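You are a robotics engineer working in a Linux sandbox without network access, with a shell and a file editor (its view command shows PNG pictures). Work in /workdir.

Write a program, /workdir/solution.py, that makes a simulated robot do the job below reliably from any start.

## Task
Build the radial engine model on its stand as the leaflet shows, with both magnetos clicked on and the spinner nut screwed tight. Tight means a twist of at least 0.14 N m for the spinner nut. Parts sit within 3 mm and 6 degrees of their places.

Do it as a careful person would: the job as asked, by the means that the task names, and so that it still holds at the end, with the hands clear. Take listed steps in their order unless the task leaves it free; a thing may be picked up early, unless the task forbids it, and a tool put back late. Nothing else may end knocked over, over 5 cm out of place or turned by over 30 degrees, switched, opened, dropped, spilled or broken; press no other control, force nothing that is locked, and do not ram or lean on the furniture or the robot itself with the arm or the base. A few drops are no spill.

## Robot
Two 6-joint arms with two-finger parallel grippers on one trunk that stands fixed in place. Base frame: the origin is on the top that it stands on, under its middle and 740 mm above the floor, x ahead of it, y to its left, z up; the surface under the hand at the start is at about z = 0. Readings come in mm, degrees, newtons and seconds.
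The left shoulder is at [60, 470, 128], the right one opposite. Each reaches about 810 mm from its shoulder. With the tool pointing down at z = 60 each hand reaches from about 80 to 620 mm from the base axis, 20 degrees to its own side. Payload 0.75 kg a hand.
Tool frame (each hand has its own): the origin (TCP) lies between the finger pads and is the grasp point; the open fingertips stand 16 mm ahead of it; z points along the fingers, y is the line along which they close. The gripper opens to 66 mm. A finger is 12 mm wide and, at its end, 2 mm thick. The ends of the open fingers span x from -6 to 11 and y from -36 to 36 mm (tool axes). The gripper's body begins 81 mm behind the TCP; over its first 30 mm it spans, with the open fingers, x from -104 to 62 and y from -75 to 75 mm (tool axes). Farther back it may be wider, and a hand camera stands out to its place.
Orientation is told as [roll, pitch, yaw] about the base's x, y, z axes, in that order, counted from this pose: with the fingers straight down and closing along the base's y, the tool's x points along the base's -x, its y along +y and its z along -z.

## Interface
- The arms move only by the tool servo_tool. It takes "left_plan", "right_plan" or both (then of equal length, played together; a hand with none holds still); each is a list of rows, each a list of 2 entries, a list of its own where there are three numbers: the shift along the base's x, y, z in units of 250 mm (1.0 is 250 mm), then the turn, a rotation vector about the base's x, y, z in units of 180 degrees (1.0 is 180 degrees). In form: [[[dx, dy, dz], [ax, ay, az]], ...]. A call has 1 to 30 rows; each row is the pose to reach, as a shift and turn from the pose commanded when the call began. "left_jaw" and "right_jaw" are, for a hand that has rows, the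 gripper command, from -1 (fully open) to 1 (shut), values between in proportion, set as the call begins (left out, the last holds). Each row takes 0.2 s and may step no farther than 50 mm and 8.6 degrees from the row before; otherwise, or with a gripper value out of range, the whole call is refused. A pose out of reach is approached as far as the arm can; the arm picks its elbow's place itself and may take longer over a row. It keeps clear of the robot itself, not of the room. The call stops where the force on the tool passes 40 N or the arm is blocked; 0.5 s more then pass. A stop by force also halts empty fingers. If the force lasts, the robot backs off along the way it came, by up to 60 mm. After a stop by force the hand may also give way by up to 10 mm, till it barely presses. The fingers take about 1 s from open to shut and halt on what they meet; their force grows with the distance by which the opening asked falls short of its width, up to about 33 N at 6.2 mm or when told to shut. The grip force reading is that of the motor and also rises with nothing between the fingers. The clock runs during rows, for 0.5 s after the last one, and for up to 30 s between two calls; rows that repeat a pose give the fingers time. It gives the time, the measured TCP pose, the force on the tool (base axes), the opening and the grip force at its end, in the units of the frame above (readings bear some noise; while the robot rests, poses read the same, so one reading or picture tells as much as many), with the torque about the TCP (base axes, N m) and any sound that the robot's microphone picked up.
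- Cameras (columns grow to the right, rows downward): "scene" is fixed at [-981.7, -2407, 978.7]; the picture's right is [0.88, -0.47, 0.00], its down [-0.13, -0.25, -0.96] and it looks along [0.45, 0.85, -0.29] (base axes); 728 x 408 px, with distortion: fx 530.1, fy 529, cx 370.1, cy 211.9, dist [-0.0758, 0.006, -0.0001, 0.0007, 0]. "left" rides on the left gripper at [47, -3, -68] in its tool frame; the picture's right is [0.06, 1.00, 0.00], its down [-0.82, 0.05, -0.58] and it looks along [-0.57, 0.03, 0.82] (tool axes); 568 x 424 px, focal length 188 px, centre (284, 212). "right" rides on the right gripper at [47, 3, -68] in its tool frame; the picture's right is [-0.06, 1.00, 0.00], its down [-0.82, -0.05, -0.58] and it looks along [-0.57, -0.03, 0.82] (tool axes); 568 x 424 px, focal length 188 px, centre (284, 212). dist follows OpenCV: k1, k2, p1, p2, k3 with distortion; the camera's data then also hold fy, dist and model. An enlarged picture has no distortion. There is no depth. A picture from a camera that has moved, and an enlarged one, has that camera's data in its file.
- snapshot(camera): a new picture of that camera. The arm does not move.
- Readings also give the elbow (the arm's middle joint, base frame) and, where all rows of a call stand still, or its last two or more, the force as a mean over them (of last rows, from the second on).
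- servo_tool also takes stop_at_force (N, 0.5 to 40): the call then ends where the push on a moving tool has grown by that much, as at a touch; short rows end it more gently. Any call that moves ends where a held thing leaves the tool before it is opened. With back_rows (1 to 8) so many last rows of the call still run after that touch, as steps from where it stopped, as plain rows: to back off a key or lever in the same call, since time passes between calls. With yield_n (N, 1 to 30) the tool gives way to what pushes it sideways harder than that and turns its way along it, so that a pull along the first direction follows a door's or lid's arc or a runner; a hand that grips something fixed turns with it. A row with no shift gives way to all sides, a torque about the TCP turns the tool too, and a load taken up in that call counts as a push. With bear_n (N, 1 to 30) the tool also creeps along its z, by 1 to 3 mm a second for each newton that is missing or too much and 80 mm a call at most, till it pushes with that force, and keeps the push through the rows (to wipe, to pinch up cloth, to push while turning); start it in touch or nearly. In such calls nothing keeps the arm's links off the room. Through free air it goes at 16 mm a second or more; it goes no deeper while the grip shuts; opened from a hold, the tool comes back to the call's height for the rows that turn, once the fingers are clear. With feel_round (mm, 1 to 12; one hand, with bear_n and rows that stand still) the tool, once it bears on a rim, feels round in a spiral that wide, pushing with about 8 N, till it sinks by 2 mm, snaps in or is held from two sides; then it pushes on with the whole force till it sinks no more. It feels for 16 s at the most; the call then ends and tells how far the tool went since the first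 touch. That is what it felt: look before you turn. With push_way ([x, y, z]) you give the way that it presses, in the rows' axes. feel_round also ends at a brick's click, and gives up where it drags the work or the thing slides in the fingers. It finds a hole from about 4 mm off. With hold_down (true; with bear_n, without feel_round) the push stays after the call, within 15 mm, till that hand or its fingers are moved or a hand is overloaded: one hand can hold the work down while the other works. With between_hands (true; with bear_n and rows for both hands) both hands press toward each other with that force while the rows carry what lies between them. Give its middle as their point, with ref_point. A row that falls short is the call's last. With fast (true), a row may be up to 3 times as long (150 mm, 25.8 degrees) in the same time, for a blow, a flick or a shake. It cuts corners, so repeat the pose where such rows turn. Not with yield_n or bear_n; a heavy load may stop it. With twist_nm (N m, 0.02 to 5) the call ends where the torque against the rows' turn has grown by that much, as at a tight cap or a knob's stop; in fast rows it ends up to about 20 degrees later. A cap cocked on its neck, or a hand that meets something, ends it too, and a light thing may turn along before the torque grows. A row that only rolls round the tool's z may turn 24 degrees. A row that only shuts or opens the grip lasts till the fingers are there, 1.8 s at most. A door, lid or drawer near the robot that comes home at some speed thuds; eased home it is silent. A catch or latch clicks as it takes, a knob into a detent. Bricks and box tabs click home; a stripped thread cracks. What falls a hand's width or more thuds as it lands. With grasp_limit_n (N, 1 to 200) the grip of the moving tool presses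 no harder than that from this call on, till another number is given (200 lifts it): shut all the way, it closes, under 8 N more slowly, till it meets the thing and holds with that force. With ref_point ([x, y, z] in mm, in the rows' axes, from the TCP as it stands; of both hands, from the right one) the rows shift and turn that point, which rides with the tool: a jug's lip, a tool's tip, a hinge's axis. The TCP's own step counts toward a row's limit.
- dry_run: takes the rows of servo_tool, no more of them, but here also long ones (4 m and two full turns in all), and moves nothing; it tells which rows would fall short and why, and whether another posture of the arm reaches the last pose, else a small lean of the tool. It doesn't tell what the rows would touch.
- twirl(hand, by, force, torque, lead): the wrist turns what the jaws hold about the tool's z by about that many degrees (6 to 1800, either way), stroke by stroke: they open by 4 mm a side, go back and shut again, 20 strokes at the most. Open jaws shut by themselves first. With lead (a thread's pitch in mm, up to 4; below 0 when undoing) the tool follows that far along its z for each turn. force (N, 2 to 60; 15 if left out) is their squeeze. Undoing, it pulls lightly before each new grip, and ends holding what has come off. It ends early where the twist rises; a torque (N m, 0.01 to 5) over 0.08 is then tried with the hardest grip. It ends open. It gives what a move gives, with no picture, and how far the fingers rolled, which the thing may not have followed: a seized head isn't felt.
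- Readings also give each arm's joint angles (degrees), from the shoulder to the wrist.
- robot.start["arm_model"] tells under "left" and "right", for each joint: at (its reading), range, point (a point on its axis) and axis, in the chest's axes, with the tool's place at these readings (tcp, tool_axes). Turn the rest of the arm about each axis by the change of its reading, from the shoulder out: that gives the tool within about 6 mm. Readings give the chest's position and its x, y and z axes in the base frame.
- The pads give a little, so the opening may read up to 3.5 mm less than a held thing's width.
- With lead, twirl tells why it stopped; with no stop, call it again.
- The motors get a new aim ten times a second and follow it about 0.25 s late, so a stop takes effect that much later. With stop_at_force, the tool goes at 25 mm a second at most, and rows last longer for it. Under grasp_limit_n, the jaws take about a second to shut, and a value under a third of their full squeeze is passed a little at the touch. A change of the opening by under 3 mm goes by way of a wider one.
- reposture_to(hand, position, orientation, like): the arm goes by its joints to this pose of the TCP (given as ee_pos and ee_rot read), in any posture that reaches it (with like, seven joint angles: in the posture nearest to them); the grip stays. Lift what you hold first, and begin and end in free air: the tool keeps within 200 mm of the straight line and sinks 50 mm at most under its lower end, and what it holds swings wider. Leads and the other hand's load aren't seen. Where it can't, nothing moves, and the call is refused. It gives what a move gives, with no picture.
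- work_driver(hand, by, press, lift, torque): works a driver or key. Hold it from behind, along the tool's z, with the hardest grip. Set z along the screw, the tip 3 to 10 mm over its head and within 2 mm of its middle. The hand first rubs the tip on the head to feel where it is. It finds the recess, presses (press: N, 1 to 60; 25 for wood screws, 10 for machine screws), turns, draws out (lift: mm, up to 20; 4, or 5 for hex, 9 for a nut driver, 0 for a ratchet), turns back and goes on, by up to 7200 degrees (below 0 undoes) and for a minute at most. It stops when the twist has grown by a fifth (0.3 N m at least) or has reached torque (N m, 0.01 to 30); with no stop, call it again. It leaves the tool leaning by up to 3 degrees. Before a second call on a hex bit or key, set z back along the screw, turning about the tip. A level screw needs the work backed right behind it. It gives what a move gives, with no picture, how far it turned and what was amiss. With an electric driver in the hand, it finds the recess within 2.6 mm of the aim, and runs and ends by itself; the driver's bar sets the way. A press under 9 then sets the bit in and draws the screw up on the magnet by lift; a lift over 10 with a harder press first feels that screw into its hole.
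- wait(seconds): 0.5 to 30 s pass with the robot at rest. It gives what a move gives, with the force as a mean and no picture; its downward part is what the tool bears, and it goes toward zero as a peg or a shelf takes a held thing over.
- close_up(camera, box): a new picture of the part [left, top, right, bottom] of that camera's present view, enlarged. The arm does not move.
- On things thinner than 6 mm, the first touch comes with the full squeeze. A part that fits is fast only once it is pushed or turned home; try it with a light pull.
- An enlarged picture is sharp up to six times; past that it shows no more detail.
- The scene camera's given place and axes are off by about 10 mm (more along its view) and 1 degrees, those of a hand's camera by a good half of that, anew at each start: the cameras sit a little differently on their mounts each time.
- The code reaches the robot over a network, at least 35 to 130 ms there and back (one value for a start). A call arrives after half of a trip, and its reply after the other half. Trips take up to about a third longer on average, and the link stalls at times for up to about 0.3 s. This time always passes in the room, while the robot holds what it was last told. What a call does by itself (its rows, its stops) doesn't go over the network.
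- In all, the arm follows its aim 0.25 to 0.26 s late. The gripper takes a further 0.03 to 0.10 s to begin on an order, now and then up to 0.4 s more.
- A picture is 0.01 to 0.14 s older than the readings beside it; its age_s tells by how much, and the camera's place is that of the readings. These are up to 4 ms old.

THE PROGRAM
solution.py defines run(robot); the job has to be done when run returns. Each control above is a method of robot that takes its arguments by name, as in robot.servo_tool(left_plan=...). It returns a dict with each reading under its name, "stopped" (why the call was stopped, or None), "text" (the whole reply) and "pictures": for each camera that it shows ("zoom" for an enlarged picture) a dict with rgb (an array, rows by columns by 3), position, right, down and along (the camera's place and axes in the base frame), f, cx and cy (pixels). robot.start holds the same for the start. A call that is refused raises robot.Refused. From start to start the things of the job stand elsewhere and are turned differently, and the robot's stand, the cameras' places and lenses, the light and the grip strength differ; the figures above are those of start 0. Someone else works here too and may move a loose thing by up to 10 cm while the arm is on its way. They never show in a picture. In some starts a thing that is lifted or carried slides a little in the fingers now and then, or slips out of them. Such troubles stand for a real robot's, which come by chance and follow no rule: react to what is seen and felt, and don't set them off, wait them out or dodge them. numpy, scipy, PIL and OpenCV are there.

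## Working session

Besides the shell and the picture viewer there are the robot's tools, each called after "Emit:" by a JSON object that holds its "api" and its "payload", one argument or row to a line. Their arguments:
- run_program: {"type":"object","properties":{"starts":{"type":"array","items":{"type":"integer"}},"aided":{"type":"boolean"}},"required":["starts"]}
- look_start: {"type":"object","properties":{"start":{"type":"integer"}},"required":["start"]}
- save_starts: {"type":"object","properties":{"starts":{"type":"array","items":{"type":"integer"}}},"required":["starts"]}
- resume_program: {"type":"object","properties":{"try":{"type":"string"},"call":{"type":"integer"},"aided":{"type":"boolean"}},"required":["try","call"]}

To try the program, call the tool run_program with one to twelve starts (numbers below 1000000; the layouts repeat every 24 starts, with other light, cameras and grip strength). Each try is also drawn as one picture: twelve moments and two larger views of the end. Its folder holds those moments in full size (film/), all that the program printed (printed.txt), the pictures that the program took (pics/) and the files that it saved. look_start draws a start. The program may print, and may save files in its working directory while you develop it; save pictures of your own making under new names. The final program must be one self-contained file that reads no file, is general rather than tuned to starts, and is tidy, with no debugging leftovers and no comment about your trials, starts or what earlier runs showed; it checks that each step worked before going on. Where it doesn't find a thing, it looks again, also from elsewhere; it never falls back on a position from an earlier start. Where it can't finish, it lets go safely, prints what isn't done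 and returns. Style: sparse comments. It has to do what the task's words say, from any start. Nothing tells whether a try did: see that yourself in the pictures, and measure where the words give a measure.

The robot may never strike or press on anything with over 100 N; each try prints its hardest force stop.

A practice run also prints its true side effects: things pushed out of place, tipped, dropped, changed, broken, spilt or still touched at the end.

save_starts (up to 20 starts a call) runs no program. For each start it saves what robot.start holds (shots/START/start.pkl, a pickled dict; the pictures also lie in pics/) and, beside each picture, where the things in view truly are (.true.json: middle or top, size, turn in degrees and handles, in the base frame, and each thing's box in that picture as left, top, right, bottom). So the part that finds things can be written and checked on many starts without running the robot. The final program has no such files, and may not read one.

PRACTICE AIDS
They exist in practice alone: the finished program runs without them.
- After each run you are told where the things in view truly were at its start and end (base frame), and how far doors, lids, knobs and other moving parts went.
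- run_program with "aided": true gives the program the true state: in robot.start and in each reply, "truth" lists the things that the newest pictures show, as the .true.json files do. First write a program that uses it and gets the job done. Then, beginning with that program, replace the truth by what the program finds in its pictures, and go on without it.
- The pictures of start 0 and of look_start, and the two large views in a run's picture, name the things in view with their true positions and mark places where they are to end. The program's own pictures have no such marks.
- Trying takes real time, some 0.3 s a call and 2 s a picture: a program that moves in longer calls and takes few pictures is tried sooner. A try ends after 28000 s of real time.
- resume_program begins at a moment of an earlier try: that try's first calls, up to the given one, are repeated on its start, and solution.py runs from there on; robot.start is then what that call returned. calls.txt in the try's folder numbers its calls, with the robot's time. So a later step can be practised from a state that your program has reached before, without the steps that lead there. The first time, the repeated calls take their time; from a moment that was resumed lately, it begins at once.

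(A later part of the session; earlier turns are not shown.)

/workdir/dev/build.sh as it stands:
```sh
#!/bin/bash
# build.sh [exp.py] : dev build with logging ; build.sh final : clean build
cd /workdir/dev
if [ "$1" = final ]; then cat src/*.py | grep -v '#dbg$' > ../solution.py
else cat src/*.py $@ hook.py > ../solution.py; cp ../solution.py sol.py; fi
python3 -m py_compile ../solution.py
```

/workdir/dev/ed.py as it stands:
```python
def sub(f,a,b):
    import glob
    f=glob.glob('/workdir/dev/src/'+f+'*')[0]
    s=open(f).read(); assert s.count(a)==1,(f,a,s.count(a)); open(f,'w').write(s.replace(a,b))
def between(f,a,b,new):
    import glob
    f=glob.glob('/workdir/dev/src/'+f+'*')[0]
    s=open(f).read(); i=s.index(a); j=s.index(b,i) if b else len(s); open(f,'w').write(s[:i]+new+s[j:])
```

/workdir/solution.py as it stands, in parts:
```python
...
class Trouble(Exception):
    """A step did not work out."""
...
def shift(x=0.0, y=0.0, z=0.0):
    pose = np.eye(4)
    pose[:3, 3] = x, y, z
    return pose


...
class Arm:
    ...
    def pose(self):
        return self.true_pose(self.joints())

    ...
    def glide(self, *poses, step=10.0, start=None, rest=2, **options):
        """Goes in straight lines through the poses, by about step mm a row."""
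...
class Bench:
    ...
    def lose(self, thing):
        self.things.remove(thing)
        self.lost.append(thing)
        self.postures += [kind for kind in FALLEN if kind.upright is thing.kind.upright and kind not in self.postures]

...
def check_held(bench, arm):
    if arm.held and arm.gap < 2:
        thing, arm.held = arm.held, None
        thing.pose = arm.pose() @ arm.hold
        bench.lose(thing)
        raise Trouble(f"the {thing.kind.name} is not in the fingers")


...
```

```bash
cd /workdir/runs; ls | tail -20; grep -n -E 'TROUBLE|  >' 035_start72/notes.txt | cut -c1-260 | head -20; cat 035_start72/printed.txt | head -20
```

```text
034_start67
034_start69
034_start70
034_start71
034_start83
035_start72
035_start73
035_start74
035_start75
035_start77
035_start86
035_start89
035_start90
035_start94
035_start95
036_start73
037_start73
038_start73
039_start73
040_start73
31:[c90 v23 t148] TROUBLE the exhaust ring is not in the fingers
32:[c91 v23 t149]   > servo_tool stopped in row 1 (left hand): the held thing left the tool; the commanded pose is now the measured one stopped in row 1 (left hand): the held thing left the tool; the commanded pose is now the measured one
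33:[c91 v23 t149] TROUBLE the left hand was stopped on its way
192:[c352 v92 t620]   > dry_run None every row is in reach
193:[c353 v92 t620]   > dry_run None every row is in reach
194:[c354 v92 t620]   > dry_run None every row is in reach
215:[c383 v99 t681]   > dry_run None left hand would fall short: row 4 (row 4: the arm would meet the robot's body; short by 6.0 mm and 2.0 degrees; no clear posture reaches the last pose from here; it does with the tool turned by [-5.0, 14.0, -2.0] degrees ab
216:[c383 v99 t681] TROUBLE the cylinder lies too near the robot
218:[c385 v99 t684]   > dry_run None left hand would fall short: row 4 (row 4: the arm would meet the robot's body; short by 9.0 mm and 4.0 degrees; no clear posture reaches the last pose from here; it does with the tool turned by [5.0, 13.0, -5.0] degrees abo
219:[c385 v99 t684] TROUBLE the cylinder lies too near the robot
221:[c387 v99 t686]   > dry_run None every row is in reach
222:[c388 v99 t686]   > dry_run None every row is in reach
223:[c389 v99 t686]   > dry_run None every row is in reach
311:[c509 v129 t918]   > servo_tool None heard: snap
335:[c546 v137 t995]   > servo_tool None heard: snap
Setback: the exhaust ring is not in the fingers.
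Setback: the left hand was stopped on its way.
Setback: the cylinder lies too near the robot.
Setback: the cylinder lies too near the robot.
The engine is built, and the spinner nut is tightened to about 0.25 N m.
```

```bash
cd /workdir/dev; cat src/10* src/20* src/25* src/27*
```

```text
"""Builds the radial engine model on its stand, in the leaflet's order.

Lengths are in mm and angles in degrees; a pose is a 4 x 4 matrix in the base frame.
"""
import collections
import contextlib
import functools
import itertools

import cv2
import numpy as np
from numpy.linalg import inv, norm
from scipy.optimize import least_squares
from scipy.sparse.csgraph import dijkstra
from scipy.spatial import ConvexHull
from scipy.spatial.transform import Rotation

EYE = np.eye(4)
UP = np.array([0.0, 0.0, 1.0])


class Trouble(Exception):
    """A step did not work out."""


class Impasse(Trouble):
    """Repeating the step at once would not help."""


# ---------------------------------------------------------------- geometry

def shift(x=0.0, y=0.0, z=0.0):
    pose = np.eye(4)
    pose[:3, 3] = x, y, z
    return pose


def turn(x=0.0, y=0.0, z=0.0):
    pose = np.eye(4)
    pose[:3, :3] = cv2.Rodrigues(np.radians([x, y, z]))[0]
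    return pose


def twist(v):
    return shift(*v[:3]) @ turn(*v[3:])


def untwist(pose):
    return np.r_[pose[:3, 3], Rotation.from_matrix(pose[:3, :3]).as_rotvec(degrees=True)]


def flat(x, y, yaw=0.0, z=0.0):
    return shift(x, y, z) @ turn(z=yaw)


def moved(pose, points):
    return np.asarray(points, float) @ pose[:3, :3].T + pose[:3, 3]


def yaw_of(pose):
    return np.degrees(np.arctan2(pose[1, 0], pose[0, 0]))


def levelled(pose):
    return flat(*pose[:2, 3], yaw_of(pose))


def tilt_of(pose):
    return np.degrees(np.arccos(np.clip(pose[2, 2], -1, 1)))


def wrap(angle, period=360.0):
    return (angle + period / 2) % period - period / 2


def unit(v):
    return v / np.maximum(norm(v, axis=-1, keepdims=True), 1e-9)


def radial(degrees):
    a = np.radians(degrees)
    return np.stack([np.cos(a), np.sin(a), 0 * a], -1)


def around(n):
    return (np.arange(n) + 0.5) * 360 / n


def pointing(yaw, lean=0.0):
    """Tool orientation: fingers down, camera looking along yaw, tips leaning that way."""
    return turn(z=yaw) @ turn(y=180 - lean)


# ---------------------------------------------------------------- shapes

class Shape:
    """The visible edges of a rigid thing, and convex solids that fill it."""

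    def __init__(self):
        self.points, self.tangents = np.zeros((0, 3)), np.zeros((0, 3))
        self.flanks, self.bends, self.tubes, self.solids = [], [], [], []
        self.corners = np.zeros((0, 3))

    def curve(self, points, tangents, at=EYE):
        self.points = np.vstack([self.points, moved(at, points)])
        self.tangents = np.vstack([self.tangents, tangents @ at[:3, :3].T])

    def circle(self, r, z, n, at=EYE):
        self.curve(r * radial(around(n)) + z * UP, radial(around(n) + 90), at)

    def line(self, a, b, n, at=EYE):
        self.curve(np.linspace(a, b, n + 2)[1:-1], np.tile(unit(np.subtract(b, a)), (n, 1)), at)

    def solid(self, corners, at=EYE):
        corners = moved(at, corners)
        middle = (corners.min(0) + corners.max(0)) / 2
        planes = np.unique(ConvexHull(corners).equations.round(5), axis=0)
        self.solids.append((planes, middle, norm(corners - middle, axis=1).max()))
        self.enclose(corners)

    def enclose(self, corners):
        self.corners = np.vstack([self.corners, corners])
        self.middle = (self.corners.min(0) + self.corners.max(0)) / 2
        self.size = norm(self.corners - self.middle, axis=1).max()

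    def box(self, xs, ys, zs, edges=(0, 0, 0), at=EYE):
        """A block; edges gives the number of samples along its edges in x, y and z."""
        corners = list(itertools.product(xs, ys, zs))
        for a, b in itertools.combinations(corners, 2):
            differ = np.flatnonzero(np.not_equal(a, b))
            if len(differ) == 1 and edges[differ[0]]:
                self.line(a, b, edges[differ[0]], at)
        self.solid(corners, at)

    def lathe(self, profile, rims=(), flanks=(), at=EYE):
        """A turned body; rims and flanks give the number of edge samples along its profile."""
        for (r, z), n in zip(profile, rims):
            if n:
                self.circle(r, z, n, at)
        for a, b, n in zip(profile, profile[1:], flanks):
            if n:
                self.flanks.append((a, b, (np.arange(n)[:, None] + 0.5) / n, at, inv(at)))
        self.solid(np.vstack([r * radial(around(24)) + z * UP for r, z in profile]), at)

    def dome(self, profile, rims, flanks):
        """A turned body with a rounded profile, whose bends show only where they are its outline."""
        self.lathe(profile, rims, flanks)
        self.bends.append((np.array([r * radial(around(36)) + z * UP for r, z in profile]), radial(around(36) + 90)))

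    def torus(self, radius, r, n):
        self.tubes.append((radius * radial(around(n)) + r * UP, radial(around(n) + 90), r))
        section = np.array([(radius + r * c, 0, r + r * s) for c, s, _ in radial(around(8))])
        for angle in around(18):
            self.solid(np.vstack([section, moved(turn(z=20), section)]), turn(z=angle))

    def add(self, shape, at=EYE):
        self.curve(shape.points, shape.tangents, at)
        self.flanks += [(a, b, steps, at @ place, inv(at @ place)) for a, b, steps, place, _ in shape.flanks]
        self.bends += [(moved(at, rings), along @ at[:3, :3].T) for rings, along in shape.bends]
        self.tubes += [(moved(at, core), along @ at[:3, :3].T, r) for core, along, r in shape.tubes]
        self.solids += [(planes @ inv(at), moved(at, middle), size) for planes, middle, size in shape.solids]
        self.enclose(moved(at, shape.corners))

    def outline(self, eye):
        """Edge points and their tangents as seen from eye, hidden ones included."""
        points, tangents = [self.points], [self.tangents]
        for (r0, z0), (r1, z1), steps, at, back in self.flanks:
            x, y, z = moved(back, eye)
            cosine = (r0 + (r1 - r0) * (z - z0) / (z1 - z0)) / (np.hypot(x, y) + 1e-9)
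            for sign in (-1, 1):
                angle = np.arctan2(y, x) + sign * np.arccos(np.clip(cosine, -1, 1))
                out = radial(np.degrees(angle)) * (abs(cosine) < 1)
                a, b = moved(at, [r0 * out + z0 * UP, r1 * out + z1 * UP])
                points.append(a + steps * (b - a))
                tangents.append(np.tile(unit(b - a), (len(steps), 1)))
        for rings, along in self.bends:
            facing = (np.cross(along, rings[1:] - rings[:-1]) * (eye - rings[1:])).sum(2) > 0
            ring, k = np.nonzero(facing[1:] != facing[:-1])
            points.append(rings[ring + 1, k])
            tangents.append(along[k])
        for core, along, r in self.tubes:
            sight = eye - core
            sight -= along * (sight * along).sum(1, keepdims=True)
            sine = np.minimum(r / norm(sight, axis=1, keepdims=True), 1)
            side = np.sqrt(1 - sine ** 2) * np.cross(unit(sight), along)
            for sign in (-1, 1):
                points.append(core + r * (sine * unit(sight) + sign * side))
                tangents.append(along)
        return np.vstack(points), np.vstack(tangents)

    def hides(self, points, eye, margin=-0.15):
        hidden = np.zeros(len(points), bool)
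        rays = unit(points - eye)
        for planes, middle, size in self.solids:
            to = middle - eye
            near = ~hidden & (to @ to - (rays @ to) ** 2 < (size + 2) ** 2)
            if near.any():
                a = points[near] @ planes[:, :3].T + planes[:, 3] - margin
                b = planes[:, :3] @ eye + planes[:, 3] - margin
                cut = a / (a - b + 1e-12)
                crossed = np.where(a > 0, cut, 0).max(1) < np.where(b > 0, cut, 1).min(1)
                hidden[near] = crossed & ~((a > 0) & (b > 0)).any(1)
        return hidden

    def distance(self, centres, radii, most):
        """Roughly how near the balls come, capped at most; negative inside."""
        near = norm(centres - self.middle, axis=1) - radii < self.size + most
        centres, radii = centres[near], radii[near]
        for planes, middle, size in self.solids if len(radii) else ():
            near = ((centres - middle) ** 2).sum(1) < (size + radii + max(most, 0)) ** 2
            if near.any():
                most = min(most, ((centres[near] @ planes[:, :3].T + planes[:, 3]).max(1) - radii[near]).min())
        return most

def finger_shape(gap):
    shape = Shape()
    corners = np.array([(9.3, 0.2, 16), (-0.8, -0.1, 15), (-27, 7, -56), (19.5, 27.5, -41), (22, 5.5, -44),
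                        (23, 29, -52), (22, 29, -80), (22, 7, -80), (-25, 29, -58), (-25, 7, -80)])
    for sign in (-1, 1):
        shape.solid((corners + [0, gap / 2, 0]) * [1, sign, 1])
    return shape


def stand_shape():
    shape = Shape()
    shape.lathe([(90, 0), (90, 18.2), (87.2, 21.6)], (70, 70, 70), (2,))
    shape.lathe([(71.3, 21.6), (71.3, 25.5), (69.2, 27.5)], (60, 0, 60))
    shape.lathe([(42, 35.9), (42, 40.4)], (45, 45), (1,))
    shape.lathe([(17.5, 40.4), (17.5, 51)], (0, 30))
    shape.lathe([(3.85, 51), (3.85, 136.5), (3, 137.7)], (0, 0, 10), (20,))
    for sign in (-1, 1):
        shape.lathe([(2, 51), (2, 55)], (6,), (2,), shift(11.5 * sign))
    top = [(22.8, 0, 50.9), (41.35, 6.66, 50.9), (41.35, -6.66, 50.9)]
    foot = np.array([(19, 0, 40.4), (40.6, 7.9, 40.4), (40.6, -7.9, 40.4)])
    for k in range(9):
        shape.lathe([(2.33, 40.4), (2.33, 47)], (), (2,), turn(z=90 + 40 * k) @ shift(31))
        wedge = turn(z=110 + 40 * k)
        for i in range(3):
            shape.line(top[i], top[i - 1], 4, wedge)
            shape.line(foot[i], foot[i] + 7 * UP, 2, wedge)
        shape.solid(np.vstack([top, foot, foot + 7 * UP]), wedge)
    return shape


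def stand_marks():
    """What tells the stand's front: the two key pins and the plaque."""
    shape = Shape()
    for sign in (-1, 1):
        shape.lathe([(2, 51), (2, 55)], (10,), (3,), shift(11.5 * sign))
        end = 90.8 * radial(-90 + 22 * sign)
        shape.line(end + 3.5 * UP, end + 15.5 * UP, 6)
    angles = np.linspace(-110, -70, 8)
    for z in (3.5, 15.5):
        shape.curve(90.8 * radial(angles) + z * UP, radial(angles + 90))
    return shape


def leaflet_shape():
    shape = Shape()
    board = shift(z=2) @ turn(y=29.8)
    corners = [(0, -211.4, 0), (0, 211.4, 0), (0, 211.4, 301.6), (0, -211.4, 301.6)]
    for i in range(4):
        shape.line(corners[i], corners[i - 1], 25, board)
    shape.solid(np.vstack([moved(board, corners), list(itertools.product((0, 195), (-211.4, 211.4), (0,)))]))
    return shape


def exhaust_shape():
    shape = Shape()
    shape.torus(77.9, 5.8, 70)
    return shape


def cylinder_shape():
    shape = Shape()
    shape.box((-37, -15.3), (-5.87, 5.87), (6.8, 16.5), (10, 8, 3))
    shape.circle(2.68, 16.5, 16, shift(-28.2))
    shape.lathe([(12.3, -14.24), (12.3, 9.3)], (30,), (8,), shift(z=11.7) @ turn(y=90))
    shape.box((9.3, 27.84), (-13.24, 13.24), (0, 24.1), (5, 6, 5))
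    for ys in ((3.2, 11.87), (-11.87, -3.2)):
        shape.box((27.84, 36), ys, (6.9, 24.5), (2, 2, 3))
    shape.box((4, 32), (-7, 7), (24, 26))
    return shape


def crankcase_marks():
    shape = Shape()
    for sign in (-1, 1):
        shape.lathe([(2.47, 15.9), (2.47, 21), (1, 22.3)], (12,), (5,), shift(28.95 * sign))
    for angle in around(6):
        shape.circle(1.35, 16.8, 7, shift(*36.45 * radial(angle)))
    return shape


def crankcase_shape():
    shape = crankcase_marks()
    shape.lathe([(41.9, 0), (41.9, 12.3), (38.9, 15.9)], (50, 50, 50), (2,))
    shape.lathe([(16.95, 15.9), (16.95, 29.8)], (24, 36), (3,))
    shape.circle(4.24, 29.8, 14)
    return shape


def ignition_marks():
    shape = Shape()
    for ys in ((44.56, 57.24), (-57.24, -44.56)):
        shape.box((-6.44, 6.44), ys, (0, 19.1), (4, 4, 4))
    return shape


def ignition_shape():
    shape = ignition_marks()
    shape.torus(46.7, 3.44, 80)
    return shape


def magneto_shape():
    shape = Shape()
    shape.dome([(8, 0), (8, 16.5), (5.5, 20.8)], (30, 0, 20), (8, 2))
    return shape


def gear_shape():
    shape = Shape()
    shape.lathe([(18.5, 0), (18.5, 7), (17.03, 15), (11.42, 21.7)], (36, 0, 0, 30), (3, 3, 3))
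    shape.circle(4.24, 21.7, 16)
    return shape


def spacer_shape():
    shape = Shape()
    shape.lathe([(8.95, 0), (8.95, 11.9)], (30, 30), (5,))
    for z in (0, 11.9):
        shape.circle(4.26, z, 18)
    return shape


def propeller_shape():
    shape = Shape()
    shape.lathe([(13.9, 0), (13.9, 13.9)], (30, 36), (3,))
    shape.circle(4.1, 13.9, 16)
    edge = np.array([(15, 7.45, 1.0), (35, 9.76, 3.9), (60, 11.6, 3.3), (83, 9.5, 1.85), (95, 2.95, 0.64)])
    for blade in (shift(z=7), flat(0, 0, 180, 7)):
        for side in (edge, edge * [1, -1, -1]):
            for a, b in zip(side, side[1:]):
                shape.line(a, b, 5, blade)
        shape.solid(np.vstack([edge, edge * [1, -1, -1]]), blade)
    return shape


def spinner_shape():
    shape = Shape()
    shape.dome([(13.5, 0), (13.55, 10), (12.64, 16), (9.68, 22), (5.2, 27), (2, 28.15)], (36,), (4, 3, 3, 3, 2))
    return shape


STAND, STAND_MARKS, LEAFLET = stand_shape(), stand_marks(), leaflet_shape()


# Colours, as ranges of log(red / blue), of the tint from green to purple, and of the log brightness over the ground.
BLACK = (-0.12, 0.25), (-0.04, 0.05), (-9, -0.4)
GREY = (-0.12, 0.2), (-0.02, 0.04), (-0.45, 9)
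CHROME = (-0.12, 0.45), (-0.08, 0.04), (-0.6, 9)  # it mirrors the mat and the wood
BLUE = (-0.45, -0.16), (-0.07, 0.02), (-0.4, 9)
BRASS = (0.6, 1.6), (-0.5, -0.2), (-9, 9)
COPPER = (0.58, 1.4), (-0.17, 0.02), (-9, 9)
BROWN = (0.35, 0.8), (0.03, 0.13), (-9, 0)
RED = (0.8, 2.0), (0.28, 0.8), (-9, 9)

PAD = np.array([4.0, 0.0, 11.0])  # where the fingers press, in tool axes


class Grip:
    """The tool's pose in a part's axes, the part's width there, and how much another grip is preferred.

    spread is how much wider than the part the fingers open to take it, roll how far they tip it as they shut.
    """

    def __init__(self, tool, width, cost=0.0, spread=12.0, roll=0.0):
        self.tool, self.width, self.cost, self.spread, self.roll = tool, width, cost, spread, roll


class Kind:
    """A kind of part.

    seats are its places on the stand. It is lowered onto one from the height over, first meets the stand
    at the height entry and is let go at the height rest. spots are points on it with their colours, period
    is the turn after which it looks the same (0 if it is round), marks are the edges that tell how a nearly
    round part is turned, and key is the mouth of its hole.
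    """

    def __init__(self, name, shape, seats, heights, grips, spots, period=0, marks=None, key=(0, 0, 0)):
        self.name, self.shape, self.seats = name, shape, seats
        self.over, self.entry, self.rest = heights
        self.grips, self.spots, self.period, self.marks, self.key = grips, spots, period, marks, key
        self.turns = [turn(z=yaw) for yaw in range(0, 360, period or 15)]
        cells = np.unique(shape.corners // 6, axis=0, return_index=True)[1]
        points = np.vstack([shape.corners[cells], shape.points[::5], [solid[1] for solid in shape.solids]])
        self.balls = np.c_[points, np.ones(len(points))]
        self.on_shaft = self.entry > 15
        self.upright = self

    def height(self, pose, seat):
        return (moved(inv(seat) @ pose, self.key) - self.key)[2]


class Fallen(Kind):
    """A kind as it lies after it has toppled that way out of another posture.

    Held at a slant at the given point, it can be turned back.
    """

    def __init__(self, before, way, point, width):
        quarter = turn(y=90) @ turn(z=-way)
        low = [*moved(quarter, before.shape.middle)[:2], moved(quarter, before.shape.corners)[:, 2].min()]
        self.before, self.fall = before, inv(shift(*low)) @ quarter
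        shape, spots = Shape(), [(colour, moved(self.fall, spot)) for colour, spot in before.spots]
        shape.add(before.shape, self.fall)
        x, y, z = moved(self.fall, point)
        slants = grips(x, y, max(z - 7, 2.2), width, (0, 180), (-50, -45, -40, -20, 0, 20, 40, 45, 50))
        super().__init__(before.name, shape, [], (0, 0, 0), slants, spots, 360)
        self.upright = before.upright


class Thing:
    """A part at a pose, with its seat on the stand if it is mounted there."""

    def __init__(self, kind, pose, seat=None):
        self.kind, self.pose, self.seat = kind, pose, seat

    @property
    def raised(self):
        return self.kind in KINDS and self.pose[2, 3] > 18


def grips(x, y, tips, width, yaws, leans=(-30, -20, -10, 0, 10, 20, 28, 36, 44, 52), rolls=(0,), cost=0.0):
    """Ways to hold a part at x, y with the fingertips at that height on it."""
    heights = [tips + 5 * abs(sine) + (15.6 - PAD[2]) * cosine for cosine, sine, _ in radial(leans)]
    return [Grip(shift(x, y, z + abs(roll) / 12) @ pointing(yaw, lean) @ turn(x=roll) @ shift(*-PAD), width,
                 cost + (lean / 18) ** 2 + abs(roll) / 3 + (12 - spread) / 2, spread, roll)
            for yaw in yaws for roll in rolls for lean, z in zip(leans, heights) for spread in (12, 7)]


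def dots(colour, r, z, n):
    return [(colour, point) for point in r * radial(around(n)) + z * UP]


EXHAUST = Kind("exhaust ring", exhaust_shape(), [shift(z=21.8)], (134, 8, 7.5),
               grips(77.9, 0, 2.2, 12, (90, -90)), dots(BROWN, 78, 6, 8))
CYLINDER = Kind("cylinder", cylinder_shape(), [turn(z=90 + 40 * k) @ shift(59.2, 0, 33.9) for k in range(9)],
                (45, 11, 0),
                grips(17, 0, 9, 26.5, (180,)) + grips(17, 0, 9, 26.5, (0,), cost=2)
                + grips(-27, 0, 7, 12, (0, 180), (-20, 0, 20), range(-36, 37, 12), cost=6),
                [(BLACK, (-9, 0, 14)), (BLACK, (-1, 0, 14)), (GREY, (-22, 0, 14)), (GREY, (-33, 0, 14)),
                 (GREY, (18, 7, 18)), (GREY, (18, -7, 18))], 360, key=(-28.2, 0, 7))
CRANKCASE = Kind("front crankcase", crankcase_shape(), [shift(z=51.4)], (104, 86, 0),
                 grips(0, 0, 18.5, 34, range(-45, 46, 15)), dots(BLUE, 32, 14, 6) + dots(BLUE, 10, 28, 2),
                 180, crankcase_marks())
IGNITION = Kind("ignition ring", ignition_shape(), [shift(z=59.4)], (96, 8, 0),
                grips(0, 52, 10.5, 13, (90, -90)) + grips(0, 51, 11.5, 13, (0, 180), cost=0.5),
                dots(COPPER, 46.7, 3.5, 8) + dots(COPPER, 44.8, 3.5, 16) + dots(COPPER, 48.6, 3.5, 16),
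                180, ignition_marks())
MAGNETO = Kind("magneto", magneto_shape(), [shift(x, 0, 67.3) for x in (29, -29)], (40, 7, 0),
               grips(0, 0, 7, 16, (0,)), dots(RED, 4, 11, 4))
GEAR = Kind("gear housing", gear_shape(), [shift(z=81.4)], (74, 56, 0),
            grips(0, 0, 2.5, 37, (0,)), dots(GREY, 8, 21.7, 3) + dots(GREY, 13, 11, 4))
SPACER = Kind("brass spacer", spacer_shape(), [shift(z=103.4)], (52, 34, 0),
              grips(0, 0, 3, 18, (0,)), dots(BRASS, 5.5, 8, 4))
PROPELLER = Kind("propeller", propeller_shape(), [shift(z=115.4)], (40, 22, 0),
                 grips(0, 0, 4, 28, (-27, -14, 0, 14, 27), rolls=(-6, 0, 6))
                 + grips(0, 0, 4, 28, (-39, 39), rolls=(-12, -6, 0, 6, 12), cost=4),
                 [(COPPER, (x, 0, 7)) for x in (-30, 30, -52, 52, -74, 74)], 180)
BLADE_GRIPS = grips(60, 0, 0, 23, (0, 180))
SPINNER = Kind("spinner nut", spinner_shape(), [shift(z=129.4)], (27, 9, 7),
               grips(0, 0, 3.5, 27, (0,)) + grips(3.5, 0, 3.5, 27, (0,), (-30, -20), cost=4), dots(CHROME, 6, 16, 4))
KINDS = EXHAUST, CYLINDER, CRANKCASE, IGNITION, MAGNETO, GEAR, SPACER, PROPELLER, SPINNER

HEADSTAND = Fallen(CYLINDER, 0, (18, 0, 14), 26.5)
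FALLEN = (HEADSTAND, *(Fallen(HEADSTAND, way, (1.5, 0, 19), 30) for way in (90, -90)),
          Fallen(MAGNETO, 0, (0, 0, 11), 16))
```

```bash
cd /workdir/dev; cat src/30* src/35* src/65*; cat hook.py
```

```text
# ---------------------------------------------------------------- seeing

class View:
    """A hand camera's picture with its pose and the fingers that stand in it."""

    def __init__(self, picture, arm, joints):
        self.rgb = picture["rgb"]  #dbg
        self.image = cv2.GaussianBlur(np.asarray(picture["rgb"], np.uint16) * 256, (0, 0), 0.8)
        self.size = np.array(self.image.shape[1::-1])
        self.ground = cv2.medianBlur((self.image[::8, ::8].mean(2) / 256).astype(np.uint8), 17)
        self.known_slopes = {}
        self.focal = picture["f"]
        self.centre = np.array([picture["cx"], picture["cy"]]) - 0.5
        self.arm, self.joints = arm, joints
        self.fingers = finger_shape(arm.gap)
        self.place()

    def place(self):
        self.tool = self.arm.true_pose(self.joints)
        self.pose = self.tool @ self.arm.mount()
        self.back = inv(self.pose)
        self.eye = self.pose[:3, 3]

    def pixels(self, points):
        local = moved(self.back, points)
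        return self.focal * local[..., :2] / np.maximum(local[..., 2:], 1e-3) + self.centre

    def rays(self, pixels):
        across = (np.asarray(pixels, float) - self.centre) / self.focal
        return np.concatenate([across, np.ones_like(across[..., :1])], -1) @ self.pose[:3, :3].T

    def tones(self, pixels):
        return sample(self.image, pixels) / 256

    def shows(self, points, others=(), border=3):
        pixels = self.pixels(points)
        seen = ((pixels > border) & (pixels < self.size - 1 - border)).all(1)
        for shape, pose in [(self.fingers, self.tool), *others]:
            back = inv(pose)
            seen[seen] = ~shape.hides(moved(back, points[seen]), moved(back, self.eye), 0.4)
        return seen

    def outline(self, shape, pose, others=()):
        """The visible edge points of a thing, their pixels and their normals in the picture."""
        eye = moved(inv(pose), self.eye)
        points, tangents = shape.outline(eye)
        seen = self.shows(moved(pose, points), others)
        seen[seen] = ~shape.hides(points[seen], eye)
        points, tangents = points[seen], tangents[seen]
        pixels = self.pixels(moved(pose, points))
        along = unit(self.pixels(moved(pose, points + 0.05 * tangents)) - pixels)
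        return points, pixels, along[:, ::-1] * [1, -1]

    def edges_near(self, pixels, normals, reach):
        """The five likeliest edges across each point: their places along the normal, and strengths."""
        steps = np.arange(-int(reach) - 3, int(reach) + 4)
        across = pixels[:, None] + steps[:, None] * normals[:, None]
        along = (normals[:, ::-1] * [-1, 1])[:, None]
        profile = sum(self.tones(across + k * along) for k in range(-2, 3)) / 5
        slope = norm(profile[:, 2:] - profile[:, :-2], axis=2) / 2
        a, b, c = slope[:, :-2], slope[:, 1:-1], slope[:, 2:]
        peaks = np.where((b >= a) & (b > c), 8 * b / np.sqrt(profile[:, 2:-2].mean(2) + 4), 0)
        places = steps[2:-2] + np.clip(0.5 * (a - c) / np.minimum(a - 2 * b + c, -1e-6), -0.5, 0.5)
        best = np.argsort(-peaks * np.exp(-0.5 * (places / reach) ** 2), 1)[:, :5]
        peaks, places = np.take_along_axis(peaks, best, 1), np.take_along_axis(places, best, 1)
        strengths = peaks ** 2 / (peaks ** 2 + 16) * np.sqrt(peaks / 10)
        return places + (pixels * normals).sum(1, keepdims=True), strengths

    def slopes(self, blur):
        """The edges at each pixel, packed into bytes: cosine and sine of twice their angle, and their strength."""
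        if blur not in self.known_slopes:
            xx = xy = yy = 0
            for colour in cv2.split(self.image):
                tones = np.sqrt(cv2.GaussianBlur(colour.astype(np.float32) / 256, (0, 0), blur) + 4)
                gx, gy = (cv2.Sobel(tones, -1, *way, scale=2 * np.hypot(blur, 1.2)) for way in ((1, 0), (0, 1)))
                xx, xy, yy = xx + gx * gx, xy + gx * gy, yy + gy * gy
            self.known_slopes[blur] = np.dstack([(128.5 + 127 * part / (xx + yy + 25)).astype(np.uint8)
                                                 for part in (xx - yy, 2 * xy, xx + yy)])
        return self.known_slopes[blur]

    def match(self, shape, pose, others=()):
        """How well a thing's outline lies on edges, and on how many points."""
        _, pixels, normals = self.outline(shape, pose, others)
        return (edge_match(self.slopes(0.8), pixels[None], normals)[0] if len(pixels) else 0.0), len(pixels)

    def painted(self, colour, points):
        """How well the picture shows this colour at the points, from 0 to 1."""
        pixels = self.pixels(points)[:, None]
        red, green, blue = np.log(self.tones(pixels)[:, 0] + 8).T
        ground = np.log(sample(self.ground, pixels / 8)[:, 0] + 8)
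        hues = np.c_[red - blue, (red + blue) / 2 - green, (red + green + blue) / 3 - ground]
        low, high = np.transpose(colour)
        return np.exp(-0.5 * (((hues - np.clip(hues, low, high)) / [0.06, 0.02, 0.12]) ** 2).sum(1))


def sample(image, pixels):
    pixels = np.ascontiguousarray(np.clip(pixels, -9, 9999), np.float32)
    return np.concatenate([cv2.remap(image, pixels[k:k + 30000], None, cv2.INTER_LINEAR, None, cv2.BORDER_REPLICATE)
                           for k in range(0, len(pixels), 30000)], dtype=np.float32)


def edge_match(slopes, pixels, normals):
    """How well edges in the picture run along each row of outline pixels, 1 at best."""
    cosine, sine, strength = np.moveaxis((sample(slopes, pixels) - 128) / 127, -1, 0)
    nx, ny = normals.astype(np.float32).T
    agreement = (cosine * (nx * nx - ny * ny) + 2 * sine * nx * ny) / (strength + 1e-3)
    return (1.25 * (np.clip(agreement, 0, 1) ** 3 - 0.2) * strength).mean(-1)


class Fit:
    """Draws a thing's outline onto the edges in the views.

    slack is how far the pose may plausibly be off, as shifts and turns in the axes of about.
    widths are the distances in pixels over which an edge attracts, from coarse to fine.
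    """

    def __init__(self, views, shape, pose, slack, widths, others=(), about=None, expected=None):
        expected = pose if expected is None else expected
        about = shift(*expected[:3, 3]) if about is None else about
        prior = np.diag(1 / np.square(np.array(slack, float)))
        back = inv(about)
        for width in widths:
            found = []
            for view in views:
                points, pixels, normals = view.outline(shape, pose, others)
                if len(points):
                    found.append((view, points, normals, *view.edges_near(pixels, normals, 2.5 * width + 1)))
            for _ in range(5):
                stiffness, pull, weights = np.zeros((6, 6)), np.zeros(6), [np.zeros(1)]
                for view, points, normals, places, strengths in found:
                    world = moved(pose, points)
                    gaps = places - (view.pixels(world) * normals).sum(1, keepdims=True)
                    votes = strengths * np.exp(-0.5 * (gaps / width) ** 2)
                    total = votes.sum(1)
                    local = moved(view.back, world)
                    depth = -(normals * local[:, :2]).sum(1) / local[:, 2]
                    rate = view.focal / local[:, 2:] * np.c_[normals, depth] @ (view.back @ about)[:3, :3]
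                    rates = np.c_[rate, np.radians(np.cross(moved(back, world), rate))]
                    weights.append(total / (total + 0.3))
                    weighted = rates.T * weights[-1] / width ** 2
                    stiffness += weighted @ rates
                    pull += weighted @ ((votes * gaps).sum(1) / (total + 1e-9))
                pull += prior @ untwist(back @ expected @ inv(pose) @ about)
                pose = about @ twist(np.linalg.solve(stiffness + prior, pull)) @ back @ pose
        weights = np.concatenate(weights)
        self.pose, self.stiffness = pose, stiffness
        self.count = len(weights) - 1
        self.quality = weights.sum() / max(self.count, 12)


def slide(view, shape, pose, reach, scales, blur):
    """Slides an outline over the picture by up to reach pixels; gives the pose at which it matches best."""
    points, pixels, normals = view.outline(shape, pose)
    if len(points) < 8:
        return pose
    every = len(points) // 200 + 1
    middle = moved(pose, points).mean(0)
    anchor = view.pixels(middle)
    steps = np.mgrid[-reach:reach + 1:blur, -reach:reach + 1:blur].reshape(2, -1).T
    slopes = view.slopes(blur)
    scores = np.array([edge_match(slopes, anchor + scale * (pixels[::every] - anchor) + steps[:, None],
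                                  normals[::every]) for scale in scales])
    i, k = np.unravel_index(scores.argmax(), scores.shape)
    there = view.eye + view.rays(anchor + steps[k]) * moved(view.back, middle)[2] / scales[i]
    return shift(*(there - middle)) @ pose



# ---------------------------------------------------------------- finding

LYING = (8, 8, 1, 0.2, 0.2, 8)
SETTLED = (1.2, 1.2, 0.7, 0.2, 0.2, 1)
TABLE = np.mgrid[20:730:2.5, -480:700:2.5, 0:1].reshape(3, -1).T


def best_first(scored):
    return sorted(scored, key=lambda item: -item[0])


def open_places(view, scenery):
    """The points of the table that a view shows steeply enough."""
    places = TABLE[unit(view.eye - TABLE)[:, 2] > 0.58]
    return places[view.shows(places + 12 * UP, scenery, 12)]


def guesses(view, kind, places):
    """Poses at which colours and edges in one view suggest this kind of part, with their scores."""
    found, spots = [], kind.spots[:8]
    for yaw in np.arange(0, kind.period, 330 / kind.shape.size) if kind.period and not kind.marks else (0,):
        left, misses = places, np.zeros(len(places))
        for k, (colour, spot) in enumerate(spots):
            if len(left):
                misses += 1 - view.painted(colour, left + moved(turn(z=yaw), spot))
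                keep = misses < 0.8 + 0.28 * (k + 1)
                left, misses = left[keep], misses[keep]
        cells = left // 70 @ [100, 1, 0]
        for cell in np.unique(cells):
            here = left[cells == cell]
            points, _, normals = view.outline(kind.shape, flat(*here.mean(0)[:2], yaw))
            if len(points) > 20:
                every = len(points) // 70 + 1
                pixels = view.pixels(here[:, None] + moved(turn(z=yaw), points[::every]))
                scores = edge_match(view.slopes(1.6), pixels, normals[::every])
                scores *= 1 - misses[cells == cell] / len(spots)
                found.append((scores.max(), flat(*here[scores.argmax(), :2], yaw)))
    return found


def best_turn(views, marks, body, pose, yaws, others=()):
    """The pose, turned about its axis so that its marks lie best on edges."""
    poses, scores = [pose @ turn(z=yaw) for yaw in yaws], np.zeros(len(yaws))
    for view, (k, turned) in itertools.product(views, enumerate(poses)):
        points, pixels, normals = view.outline(marks, turned, others)
        shown = ~body.hides(points, moved(inv(turned), view.eye))
        if shown.any():
            scores[k] += shown.sum() * edge_match(view.slopes(0.8), pixels[None, shown], normals[shown])[0]
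    return poses[scores.argmax()]


def fit_lying(views, kind, pose, others, widths):
    fit = Fit(views, kind.shape, pose, LYING, widths, others)
    if kind.marks:
        turned = best_turn(views, kind.marks, kind.shape, fit.pose, range(-90, 90, 3), others)
        pose = shift(z=pose[2, 3] - turned[2, 3]) @ turned
        fit = Fit(views, kind.shape, pose, LYING, widths, others)
    return fit.pose


def evidence(view, kind, pose, others):
    """How clearly a view shows the part at this pose, and how much of it is in sight."""
    match, count = view.match(kind.shape, pose, others)
    spots = moved(pose, [spot for _, spot in kind.spots])
    glare = view.tones(view.pixels(spots)[:, None]).max((1, 2)) > 240
    seen = view.shows(spots, others) & ~glare
    paint = [view.painted((*colour[:2], (-9, 9)), spot[None])[0] for (colour, _), spot in zip(kind.spots, spots)]
    return match * np.sqrt((paint @ seen + 0.5) / (seen.sum() + 0.5)), count


def find(kind, views, scenery, number):
    """Likely parts of one kind on the table, each with its evidence."""
    found = best_first(guess for view in views for guess in guesses(view, kind, open_places(view, scenery)))
    tried = []
    for _, pose in found:
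        if len(tried) > 6 + 3 * number:
            break
        if any(norm(pose[:2, 3] - p[:2, 3]) < 9 and abs(wrap(yaw_of(pose) - yaw_of(p))) < 25 for p in tried):
            continue
        tried.append(pose)
        middle = moved(pose, kind.shape.middle)
        near = [view for view in views if view.shows(moved(pose, kind.balls[:, :3]), scenery).mean() > 0.6]
        near = sorted(near, key=lambda view: norm(view.eye - middle))[:3]
        if near:
            pose = fit_lying(near, kind, pose, scenery, (3, 2, 1.5))
            scores, counts = np.transpose([evidence(view, kind, Fit([view], kind.shape, pose, SETTLED, (1.5, 1),
                                                                    scenery).pose, scenery) for view in near])
            weights = counts / norm([view.eye - middle for view in near], axis=1) ** 3 + 1e-12
            yield np.average(scores, weights=weights), Thing(kind, levelled(pose))


def apart(found, scenery):
    """The best finds first, without those that overlap a better one or the scenery."""
    taken = list(scenery)
    for score, thing in best_first(found):
        centres, radii = moved(thing.pose, thing.kind.balls[:, :3]), thing.kind.balls[:, 3]
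        if all(shape.distance(moved(inv(pose), centres), radii, 0) > -3.5 for shape, pose in taken):
            taken.append((thing.kind.shape, thing.pose))
            yield score, thing


def lattice(reach, step):
    """Shifts in the x-y plane."""
    return np.mgrid[-reach:reach + 0.01:step, -reach:reach + 0.01:step, 0:1].reshape(3, -1).T


def hunt(view, shape, poses, steps, others):
    """Each pose, shifted by the step that lays its outline best on edges; the best of them first."""
    found = []
    for pose in poses:
        points, _, normals = view.outline(shape, pose, others)
        if len(points):
            every = len(points) // 200 + 1
            pixels = view.pixels(steps[:, None] + moved(pose, points[::every]))
            scores = edge_match(view.slopes(2.5), pixels, normals[::every])
            found.append((scores.max(), len(points), shift(*steps[scores.argmax()]) @ pose))
    few = max((count for _, count, _ in found), default=0) / 4
    return [pose for _, _, pose in sorted(found, key=lambda guess: -guess[0] * guess[1] / (guess[1] + few))]


def pin_down(view, kind, expected, poses, steps, slack, others, seat, about=None):
    """The evidence for a part, and its pose: near the expected one, unless it shows far better near another.

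    Poses sunk into the seat, if one is given, do not count.
    """
    def judge(pose, widths=(5, 3, 2, 1.5)):
        pose = Fit([view], kind.shape, pose, slack, widths, others, about).pose
        return *evidence(view, kind, pose, others), pose

    bar, _, pose = best_first([judge(expected), judge(expected, (2, 1.5))])[0]
    best = bar, pose
    for score, count, pose in map(judge, hunt(view, kind.shape, poses, steps, others)[:5] if bar < 0.55 else ()):
        worth = 0.9 * score - 3 / (count + 1) - 0.003 * norm(untwist(inv(expected) @ pose))
        if worth > bar and (seat is None or kind.height(pose, seat) > -2):
            bar, best = worth, (score, pose)
    return best


def find_leaflet(views):
    places = np.mgrid[430:660:4, -160:360:4, 0:1].reshape(3, -1).T
    scores = np.zeros(len(places))
    for view, band in itertools.product(views, range(-2, 5)):
        here = places[:, 1] // 80 == band
        points, _, normals = view.outline(LEAFLET, shift(*places[here].mean(0)))
        if len(points):
            pixels = view.pixels(places[here, None] + points)
            scores[here] += len(points) * edge_match(view.slopes(1.6), pixels, normals)
    fit = Fit(views, LEAFLET, shift(*places[scores.argmax()]), LYING, (8, 5, 3, 2))
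    note("leaflet", untwist(fit.pose), fit.quality)  #dbg
    return levelled(fit.pose)


def find_wall(views, nearest):
    """Where the table ends on the left: the first long edge beyond the arm's foot."""
    edge = Shape()
    edge.line((180, 0, 0), (660, 0, 0), 40)
    ys = np.arange(nearest - 10, nearest + 250, 2)
    matches, counts = np.moveaxis([[view.match(edge, shift(y=y)) for view in views] for y in ys], 2, 0)
    scores = (matches * counts).sum(1) / (counts.sum(1) + 10)
    note("wall", scores.max(), ys[scores > 0.75 * scores.max()])  #dbg
    return ys[np.argmax(scores > 0.75 * scores.max())]

# ---------------------------------------------------------------- calibration

ERROR_SLACK = np.array([1.5, 1, 1, 3, 3, 3, 1e-3, 0.15, 0.15, 0.3, 0.3, 1e-3,
                        4, 4, 4, 0.7, 0.7, 0.7, 4, 4, 4, 0.5, 0.5, 1e-3])
FREE = (30, 30, 30, 6, 6, 6)
STAND_SIGHTS = (  # arm, swing round the stand, lean, roll
    ("left", 0, 20, 0), ("left", -45, 10, 0), ("left", 0, 0, 100), ("left", 0, -20, 0), ("left", 45, 10, 0),
    ("left", 0, 0, -100), ("right", 0, 32, 0), ("right", -35, 20, 0), ("right", 0, 35, 60), ("right", 0, 5, 0),
    ("right", 35, 20, 0), ("right", 0, 35, -60), ("left", 0, 0, 0))


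def spot_stand(view):
    """The likeliest place of the stand by its colours: blue within black within brown, on a light bench."""
    step = 4
    grid = np.stack([*np.mgrid[-60:620:step, -340:480:step], np.full((170, 205), 32)], -1)
    seen = view.shows(grid.reshape(-1, 3)).reshape(grid.shape[:2]).astype(np.float32)
    logs = np.log(view.tones(view.pixels(grid)) + 8)
    distance = step * np.hypot(*np.mgrid[-32:33, -32:33])

    def band(values, inner, outer):
        kernel = ((distance >= inner) & (distance < outer)).astype(np.float32)
        kernel /= kernel.sum()
        share = cv2.filter2D(seen, -1, kernel)
        return np.where(share > 0.45, cv2.filter2D(values * seen, -1, kernel) / (share + 1e-6), np.nan)

    blue, light = logs[..., 2] - logs[..., 0], logs.mean(2)
    score = np.minimum.reduce([band(blue, 0, 36) - band(blue, 48, 66), band(blue, 48, 66) - band(blue, 72, 88),
                               (band(light, 104, 126) - band(light, 48, 88)) / 2])
    score = np.nan_to_num(score, nan=-1)
    best = np.unravel_index(score.argmax(), score.shape)
    return flat(*grid[best][:2])


def fit_stand(view, pose):
    """The stand as an arm that is not yet calibrated sees it, within a half slot's turn of that pose."""
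    starts = [slide(view, STAND, pose @ turn(z=yaw), 50, (0.9, 0.95, 1, 1.05, 1.1), 3) for yaw in range(-15, 21, 5)]
    fits = [Fit([view], STAND, start, FREE, (6, 4, 2.5, 1.5)) for start in starts]
    best = max(fits, key=lambda fit: fit.quality).pose
    slots = round(yaw_of(inv(pose) @ best) / 40)
    return Fit([view], STAND, best @ turn(z=-40 * slots), FREE, (6, 4, 3, 2, 1.5, 1))


class Calibration:
    """Joint offsets, flex, camera mounts and footing of the arms, from sights of the stand."""

    def __init__(self, arms, stand):
        self.arms, self.stand = arms, stand
        self.sights = []

    def add(self, view, fit):
        floor = np.diag(np.square([0.15] * 3 + [0.05] * 3))
        weight = np.linalg.cholesky(inv(inv(fit.stiffness + 1e-4 * np.eye(6)) + floor)).T
        self.sights.append((view, view.back @ fit.pose, weight))

    def misfits(self):
        for view, seen, weight in self.sights:
            view.place()
            found = view.pose @ seen
            yield weight @ np.r_[found[:3, 3] - self.stand[:3, 3], untwist(found @ inv(self.stand))[3:]]

    def solve(self):
        def residuals(v):
            self.stand = flat(*v[:3])
            for arm, errors in zip(self.arms, v[3:].reshape(2, -1)):
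                arm.errors = errors * ERROR_SLACK
            return np.concatenate([v[3:], *(m / (1 + m @ m / 30) ** 0.25 for m in self.misfits())])

        guess = np.concatenate([self.stand[:2, 3], [yaw_of(self.stand)], *(a.errors / ERROR_SLACK for a in self.arms)])
        residuals(least_squares(residuals, guess, method="lm", max_nfev=8 * len(guess)).x)


def first_sight(bench):
    left = bench.use(bench.left)
    for heading, out in ((-58, 400), (-75, 330), (-45, 330), (-65, 470)):
        bench.travel(left, shift(*(left.shoulder + out * radial(heading))[:2], 260) @ pointing(heading, 4), WIDEST)
        stand = spot_stand(left.look_wide())
        view = left.look(moved(stand, STAND.corners * 1.15))
        fit = fit_stand(view, stand)
        note("spot", stand[:2, 3], fit.quality, fit.count)  #dbg
        if fit.quality > 0.58 and fit.count > 330:
            return view, fit
    raise Trouble("the stand was not found")


def calibrate(bench):
    """Finds the stand, and from views all round it what each arm's readings are off by."""
    view, fit = first_sight(bench)
    bench.stand = levelled(fit.pose)
    calibration, unsure = Calibration(bench.arms, bench.stand), []
    calibration.add(view, fit)
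    for name, swing, lean, roll in STAND_SIGHTS:
        arm = bench.use(getattr(bench, name))
        middle = moved(bench.stand, 45 * UP)
        facing = pointing(arm.heading(middle) + swing, lean) @ turn(z=roll)
        poses = (shift(*(middle - moved(facing @ arm.mount(), far * UP))) @ facing for far in range(230, 520, 15))
        pose = bench.first_clear(arm, (pose for pose in poses if pose[2, 3] > 175))
        if pose is not None:
            bench.travel(arm, pose, WIDEST)
            view = arm.look(moved(bench.stand, STAND.corners * 1.15))
            fit = fit_stand(view, bench.stand)
            note("  sight", name, fit.quality, untwist(inv(bench.stand) @ fit.pose))  #dbg
            if fit.quality > 0.58:
                calibration.add(view, fit)
                calibration.solve()
                bench.stand = calibration.stand
            elif name in unsure:
                raise Trouble("the stand is not where it was seen")
            else:
                unsure.append(name)
    note("misfits", np.array([norm(m) for m in calibration.misfits()]), abs(bench.right.errors / ERROR_SLACK).max())  #dbg
    if max(norm(misfit) for misfit in calibration.misfits()) > 9:
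        raise Trouble("the views of the stand disagree")
    views = [view for view, _, _ in calibration.sights]
    bench.stand = best_turn(views, STAND_MARKS, STAND, bench.stand, range(0, 360, 40))
    note("stand", untwist(bench.stand))  #dbg


# ---- dev only
import pickle as _pk, time as _tm, traceback as _tb
LOG=[];VIEWS=[];NOTES=[];EXTRA={}
np.set_printoptions(precision=2,suppress=True,linewidth=200,legacy='1.25')
_t0=_tm.time()
def note(*a):
    t=next((r['time'] for n,k,r in LOG[::-1] if 'time' in r),0)
    s='[c%d v%d t%.0f] '%(len(LOG)-1,len(VIEWS)-1,t)+' '.join('%.2f'%x if isinstance(x,(float,np.floating)) else str(x) for x in a)
    NOTES.append(s)
    if LOG: open('notes.txt','a').write(s+'\n')
    else: print(s)
class _Rec:
    def __init__(s,robot):
        s._r=robot;s.start=robot.start;s.Refused=robot.Refused
        if RESUME:
            s.start={**RESUME[0],**robot.start,'pictures':{k:dict(v,rgb=np.zeros((424,568,3))) for k,v in RESUME[0]['pictures'].items()}}
        LOG.append(('start',{},s._strip(s.start)))
    def _strip(s,r):
        o=dict(r);o['pictures']={k:{a:b for a,b in v.items() if a!='rgb'} for k,v in r.get('pictures',{}).items()};return o
    def __getattr__(s,n):
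        def f(**k):
            try: r=getattr(s._r,n)(**k)
            except s.Refused as e:
                LOG.append((n,k,{'text':'refused '+str(e)}));note('REFUSED',n,e);raise
            LOG.append((n,k,s._strip(r)))
            odd=[l for l in r['text'].split('\n') if not l.startswith(('left_','right_','time','chest','left joints','right joints','hardest press','stops so far'))]
            if n not in('snapshot','close_up') and (odd or r['stopped']): note('  >',n,r['stopped'],' | '.join(odd))
            return r
        return f
_vi=View.__init__
def _vinit(s,picture,arm,joints):
    _vi(s,picture,arm,joints)
    if LOG:
        s.id=len(VIEWS);VIEWS.append(dict(arm=arm.name,joints=joints,gap=arm.gap,errors=arm.errors.copy(),mount=arm.given_mount,call=len(LOG)-1,png=cv2.imencode('.png',picture['rgb'],[cv2.IMWRITE_PNG_COMPRESSION,1])[1],pic={k:v for k,v in picture.items() if k!='rgb'}))
View.__init__=_vinit
def show(v,shape,pose,others=()):
    if not LOG: return
    im=np.ascontiguousarray(v.rgb[...,::-1]);P,u,n=v.outline(shape,pose,others)
    if len(P):
        c,st=v.edges_near(u,n,3);w=(st*np.exp(-.5*(c-(u*n).sum(1,keepdims=True))**2)).sum(1)
        for p,ww in zip(u,w): cv2.circle(im,tuple(int(x) for x in p*16),12,(0,255,0) if ww>.3 else (0,0,255),-1,cv2.LINE_AA,4)
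    VIEWS[v.id].setdefault('shown',[]).append((pose,cv2.imencode('.jpg',cv2.rotate(im,cv2.ROTATE_180))[1]))
def _state(b):
    return dict(errors=[a.errors for a in b.arms],arm=[(a.command,a.trail,a.given_mount) for a in b.arms],held=[(b.things.index(a.held),a.hold,a.grip.tool,a.grip.width) if a.held else None for a in b.arms],stand=b.stand,leaflet=b.leaflet,wall=b.wall,
        things=[((KINDS+FALLEN).index(t.kind),t.pose,None if t.seat is None else [s is t.seat for s in t.kind.seats].index(True)) for t in b.things])
def checkpoint(b):
    EXTRA.setdefault('check',{})[len(LOG)-1]=_state(b)
def load_state(b,s):
    for a,e,m in zip(b.arms,s['errors'],s['arm']): a.errors=e;a.command,a.trail,a.given_mount=m
    b.stand,b.leaflet,b.wall=s['stand'],s['leaflet'],s['wall'];b.things=[]
    for k,p,i in s['things']:
        t=Thing((KINDS+FALLEN)[k],p);t.seat=None if i is None else t.kind.seats[i];b.things.append(t)
    for a,h in zip(b.arms,s.get('held',())):
        if h: a.held,a.hold,a.grip=b.things[h[0]],h[1],Grip(*h[2:])
_prepare=prepare
def prepare(b):
    if not restore(b): _prepare(b)
def restore(b):
    if RESUME: load_state(b,RESUME[1])
    return bool(RESUME)
RESUME=None
_run=run
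def run(robot):
    try: _run(_Rec(robot))
    except Exception: note(_tb.format_exc());print(_tb.format_exc()[-150:])
    finally:
        note('real s',_tm.time()-_t0,'cpu',_tm.process_time(),'rss',__import__('resource').getrusage(0).ru_maxrss>>10);_pk.dump((LOG,VIEWS,EXTRA),open('log.pkl','wb'))
```

```bash
cd /workdir/dev; cat > /tmp/e.py <<'E'
from ed import *
sub('70','''        bench.lose(thing)
        raise Trouble(f"the {thing.kind.name} is not in the fingers")''','''        bench.lose(thing)
        arm.glide(shift(z=5) @ arm.pose(), rest=0)
        raise Trouble(f"the {thing.kind.name} is not in the fingers")''')
E
PYTHONPATH=. python3 /tmp/e.py; ./build.sh; cp -r src bak/src_041; grep -n "is not in the fingers" -B4 ../solution.py
```

```text
1462-        thing, arm.held = arm.held, None
1463-        thing.pose = arm.pose() @ arm.hold
1464-        bench.lose(thing)
1465-        arm.glide(shift(z=5) @ arm.pose(), rest=0)
1466:        raise Trouble(f"the {thing.kind.name} is not in the fingers")
```

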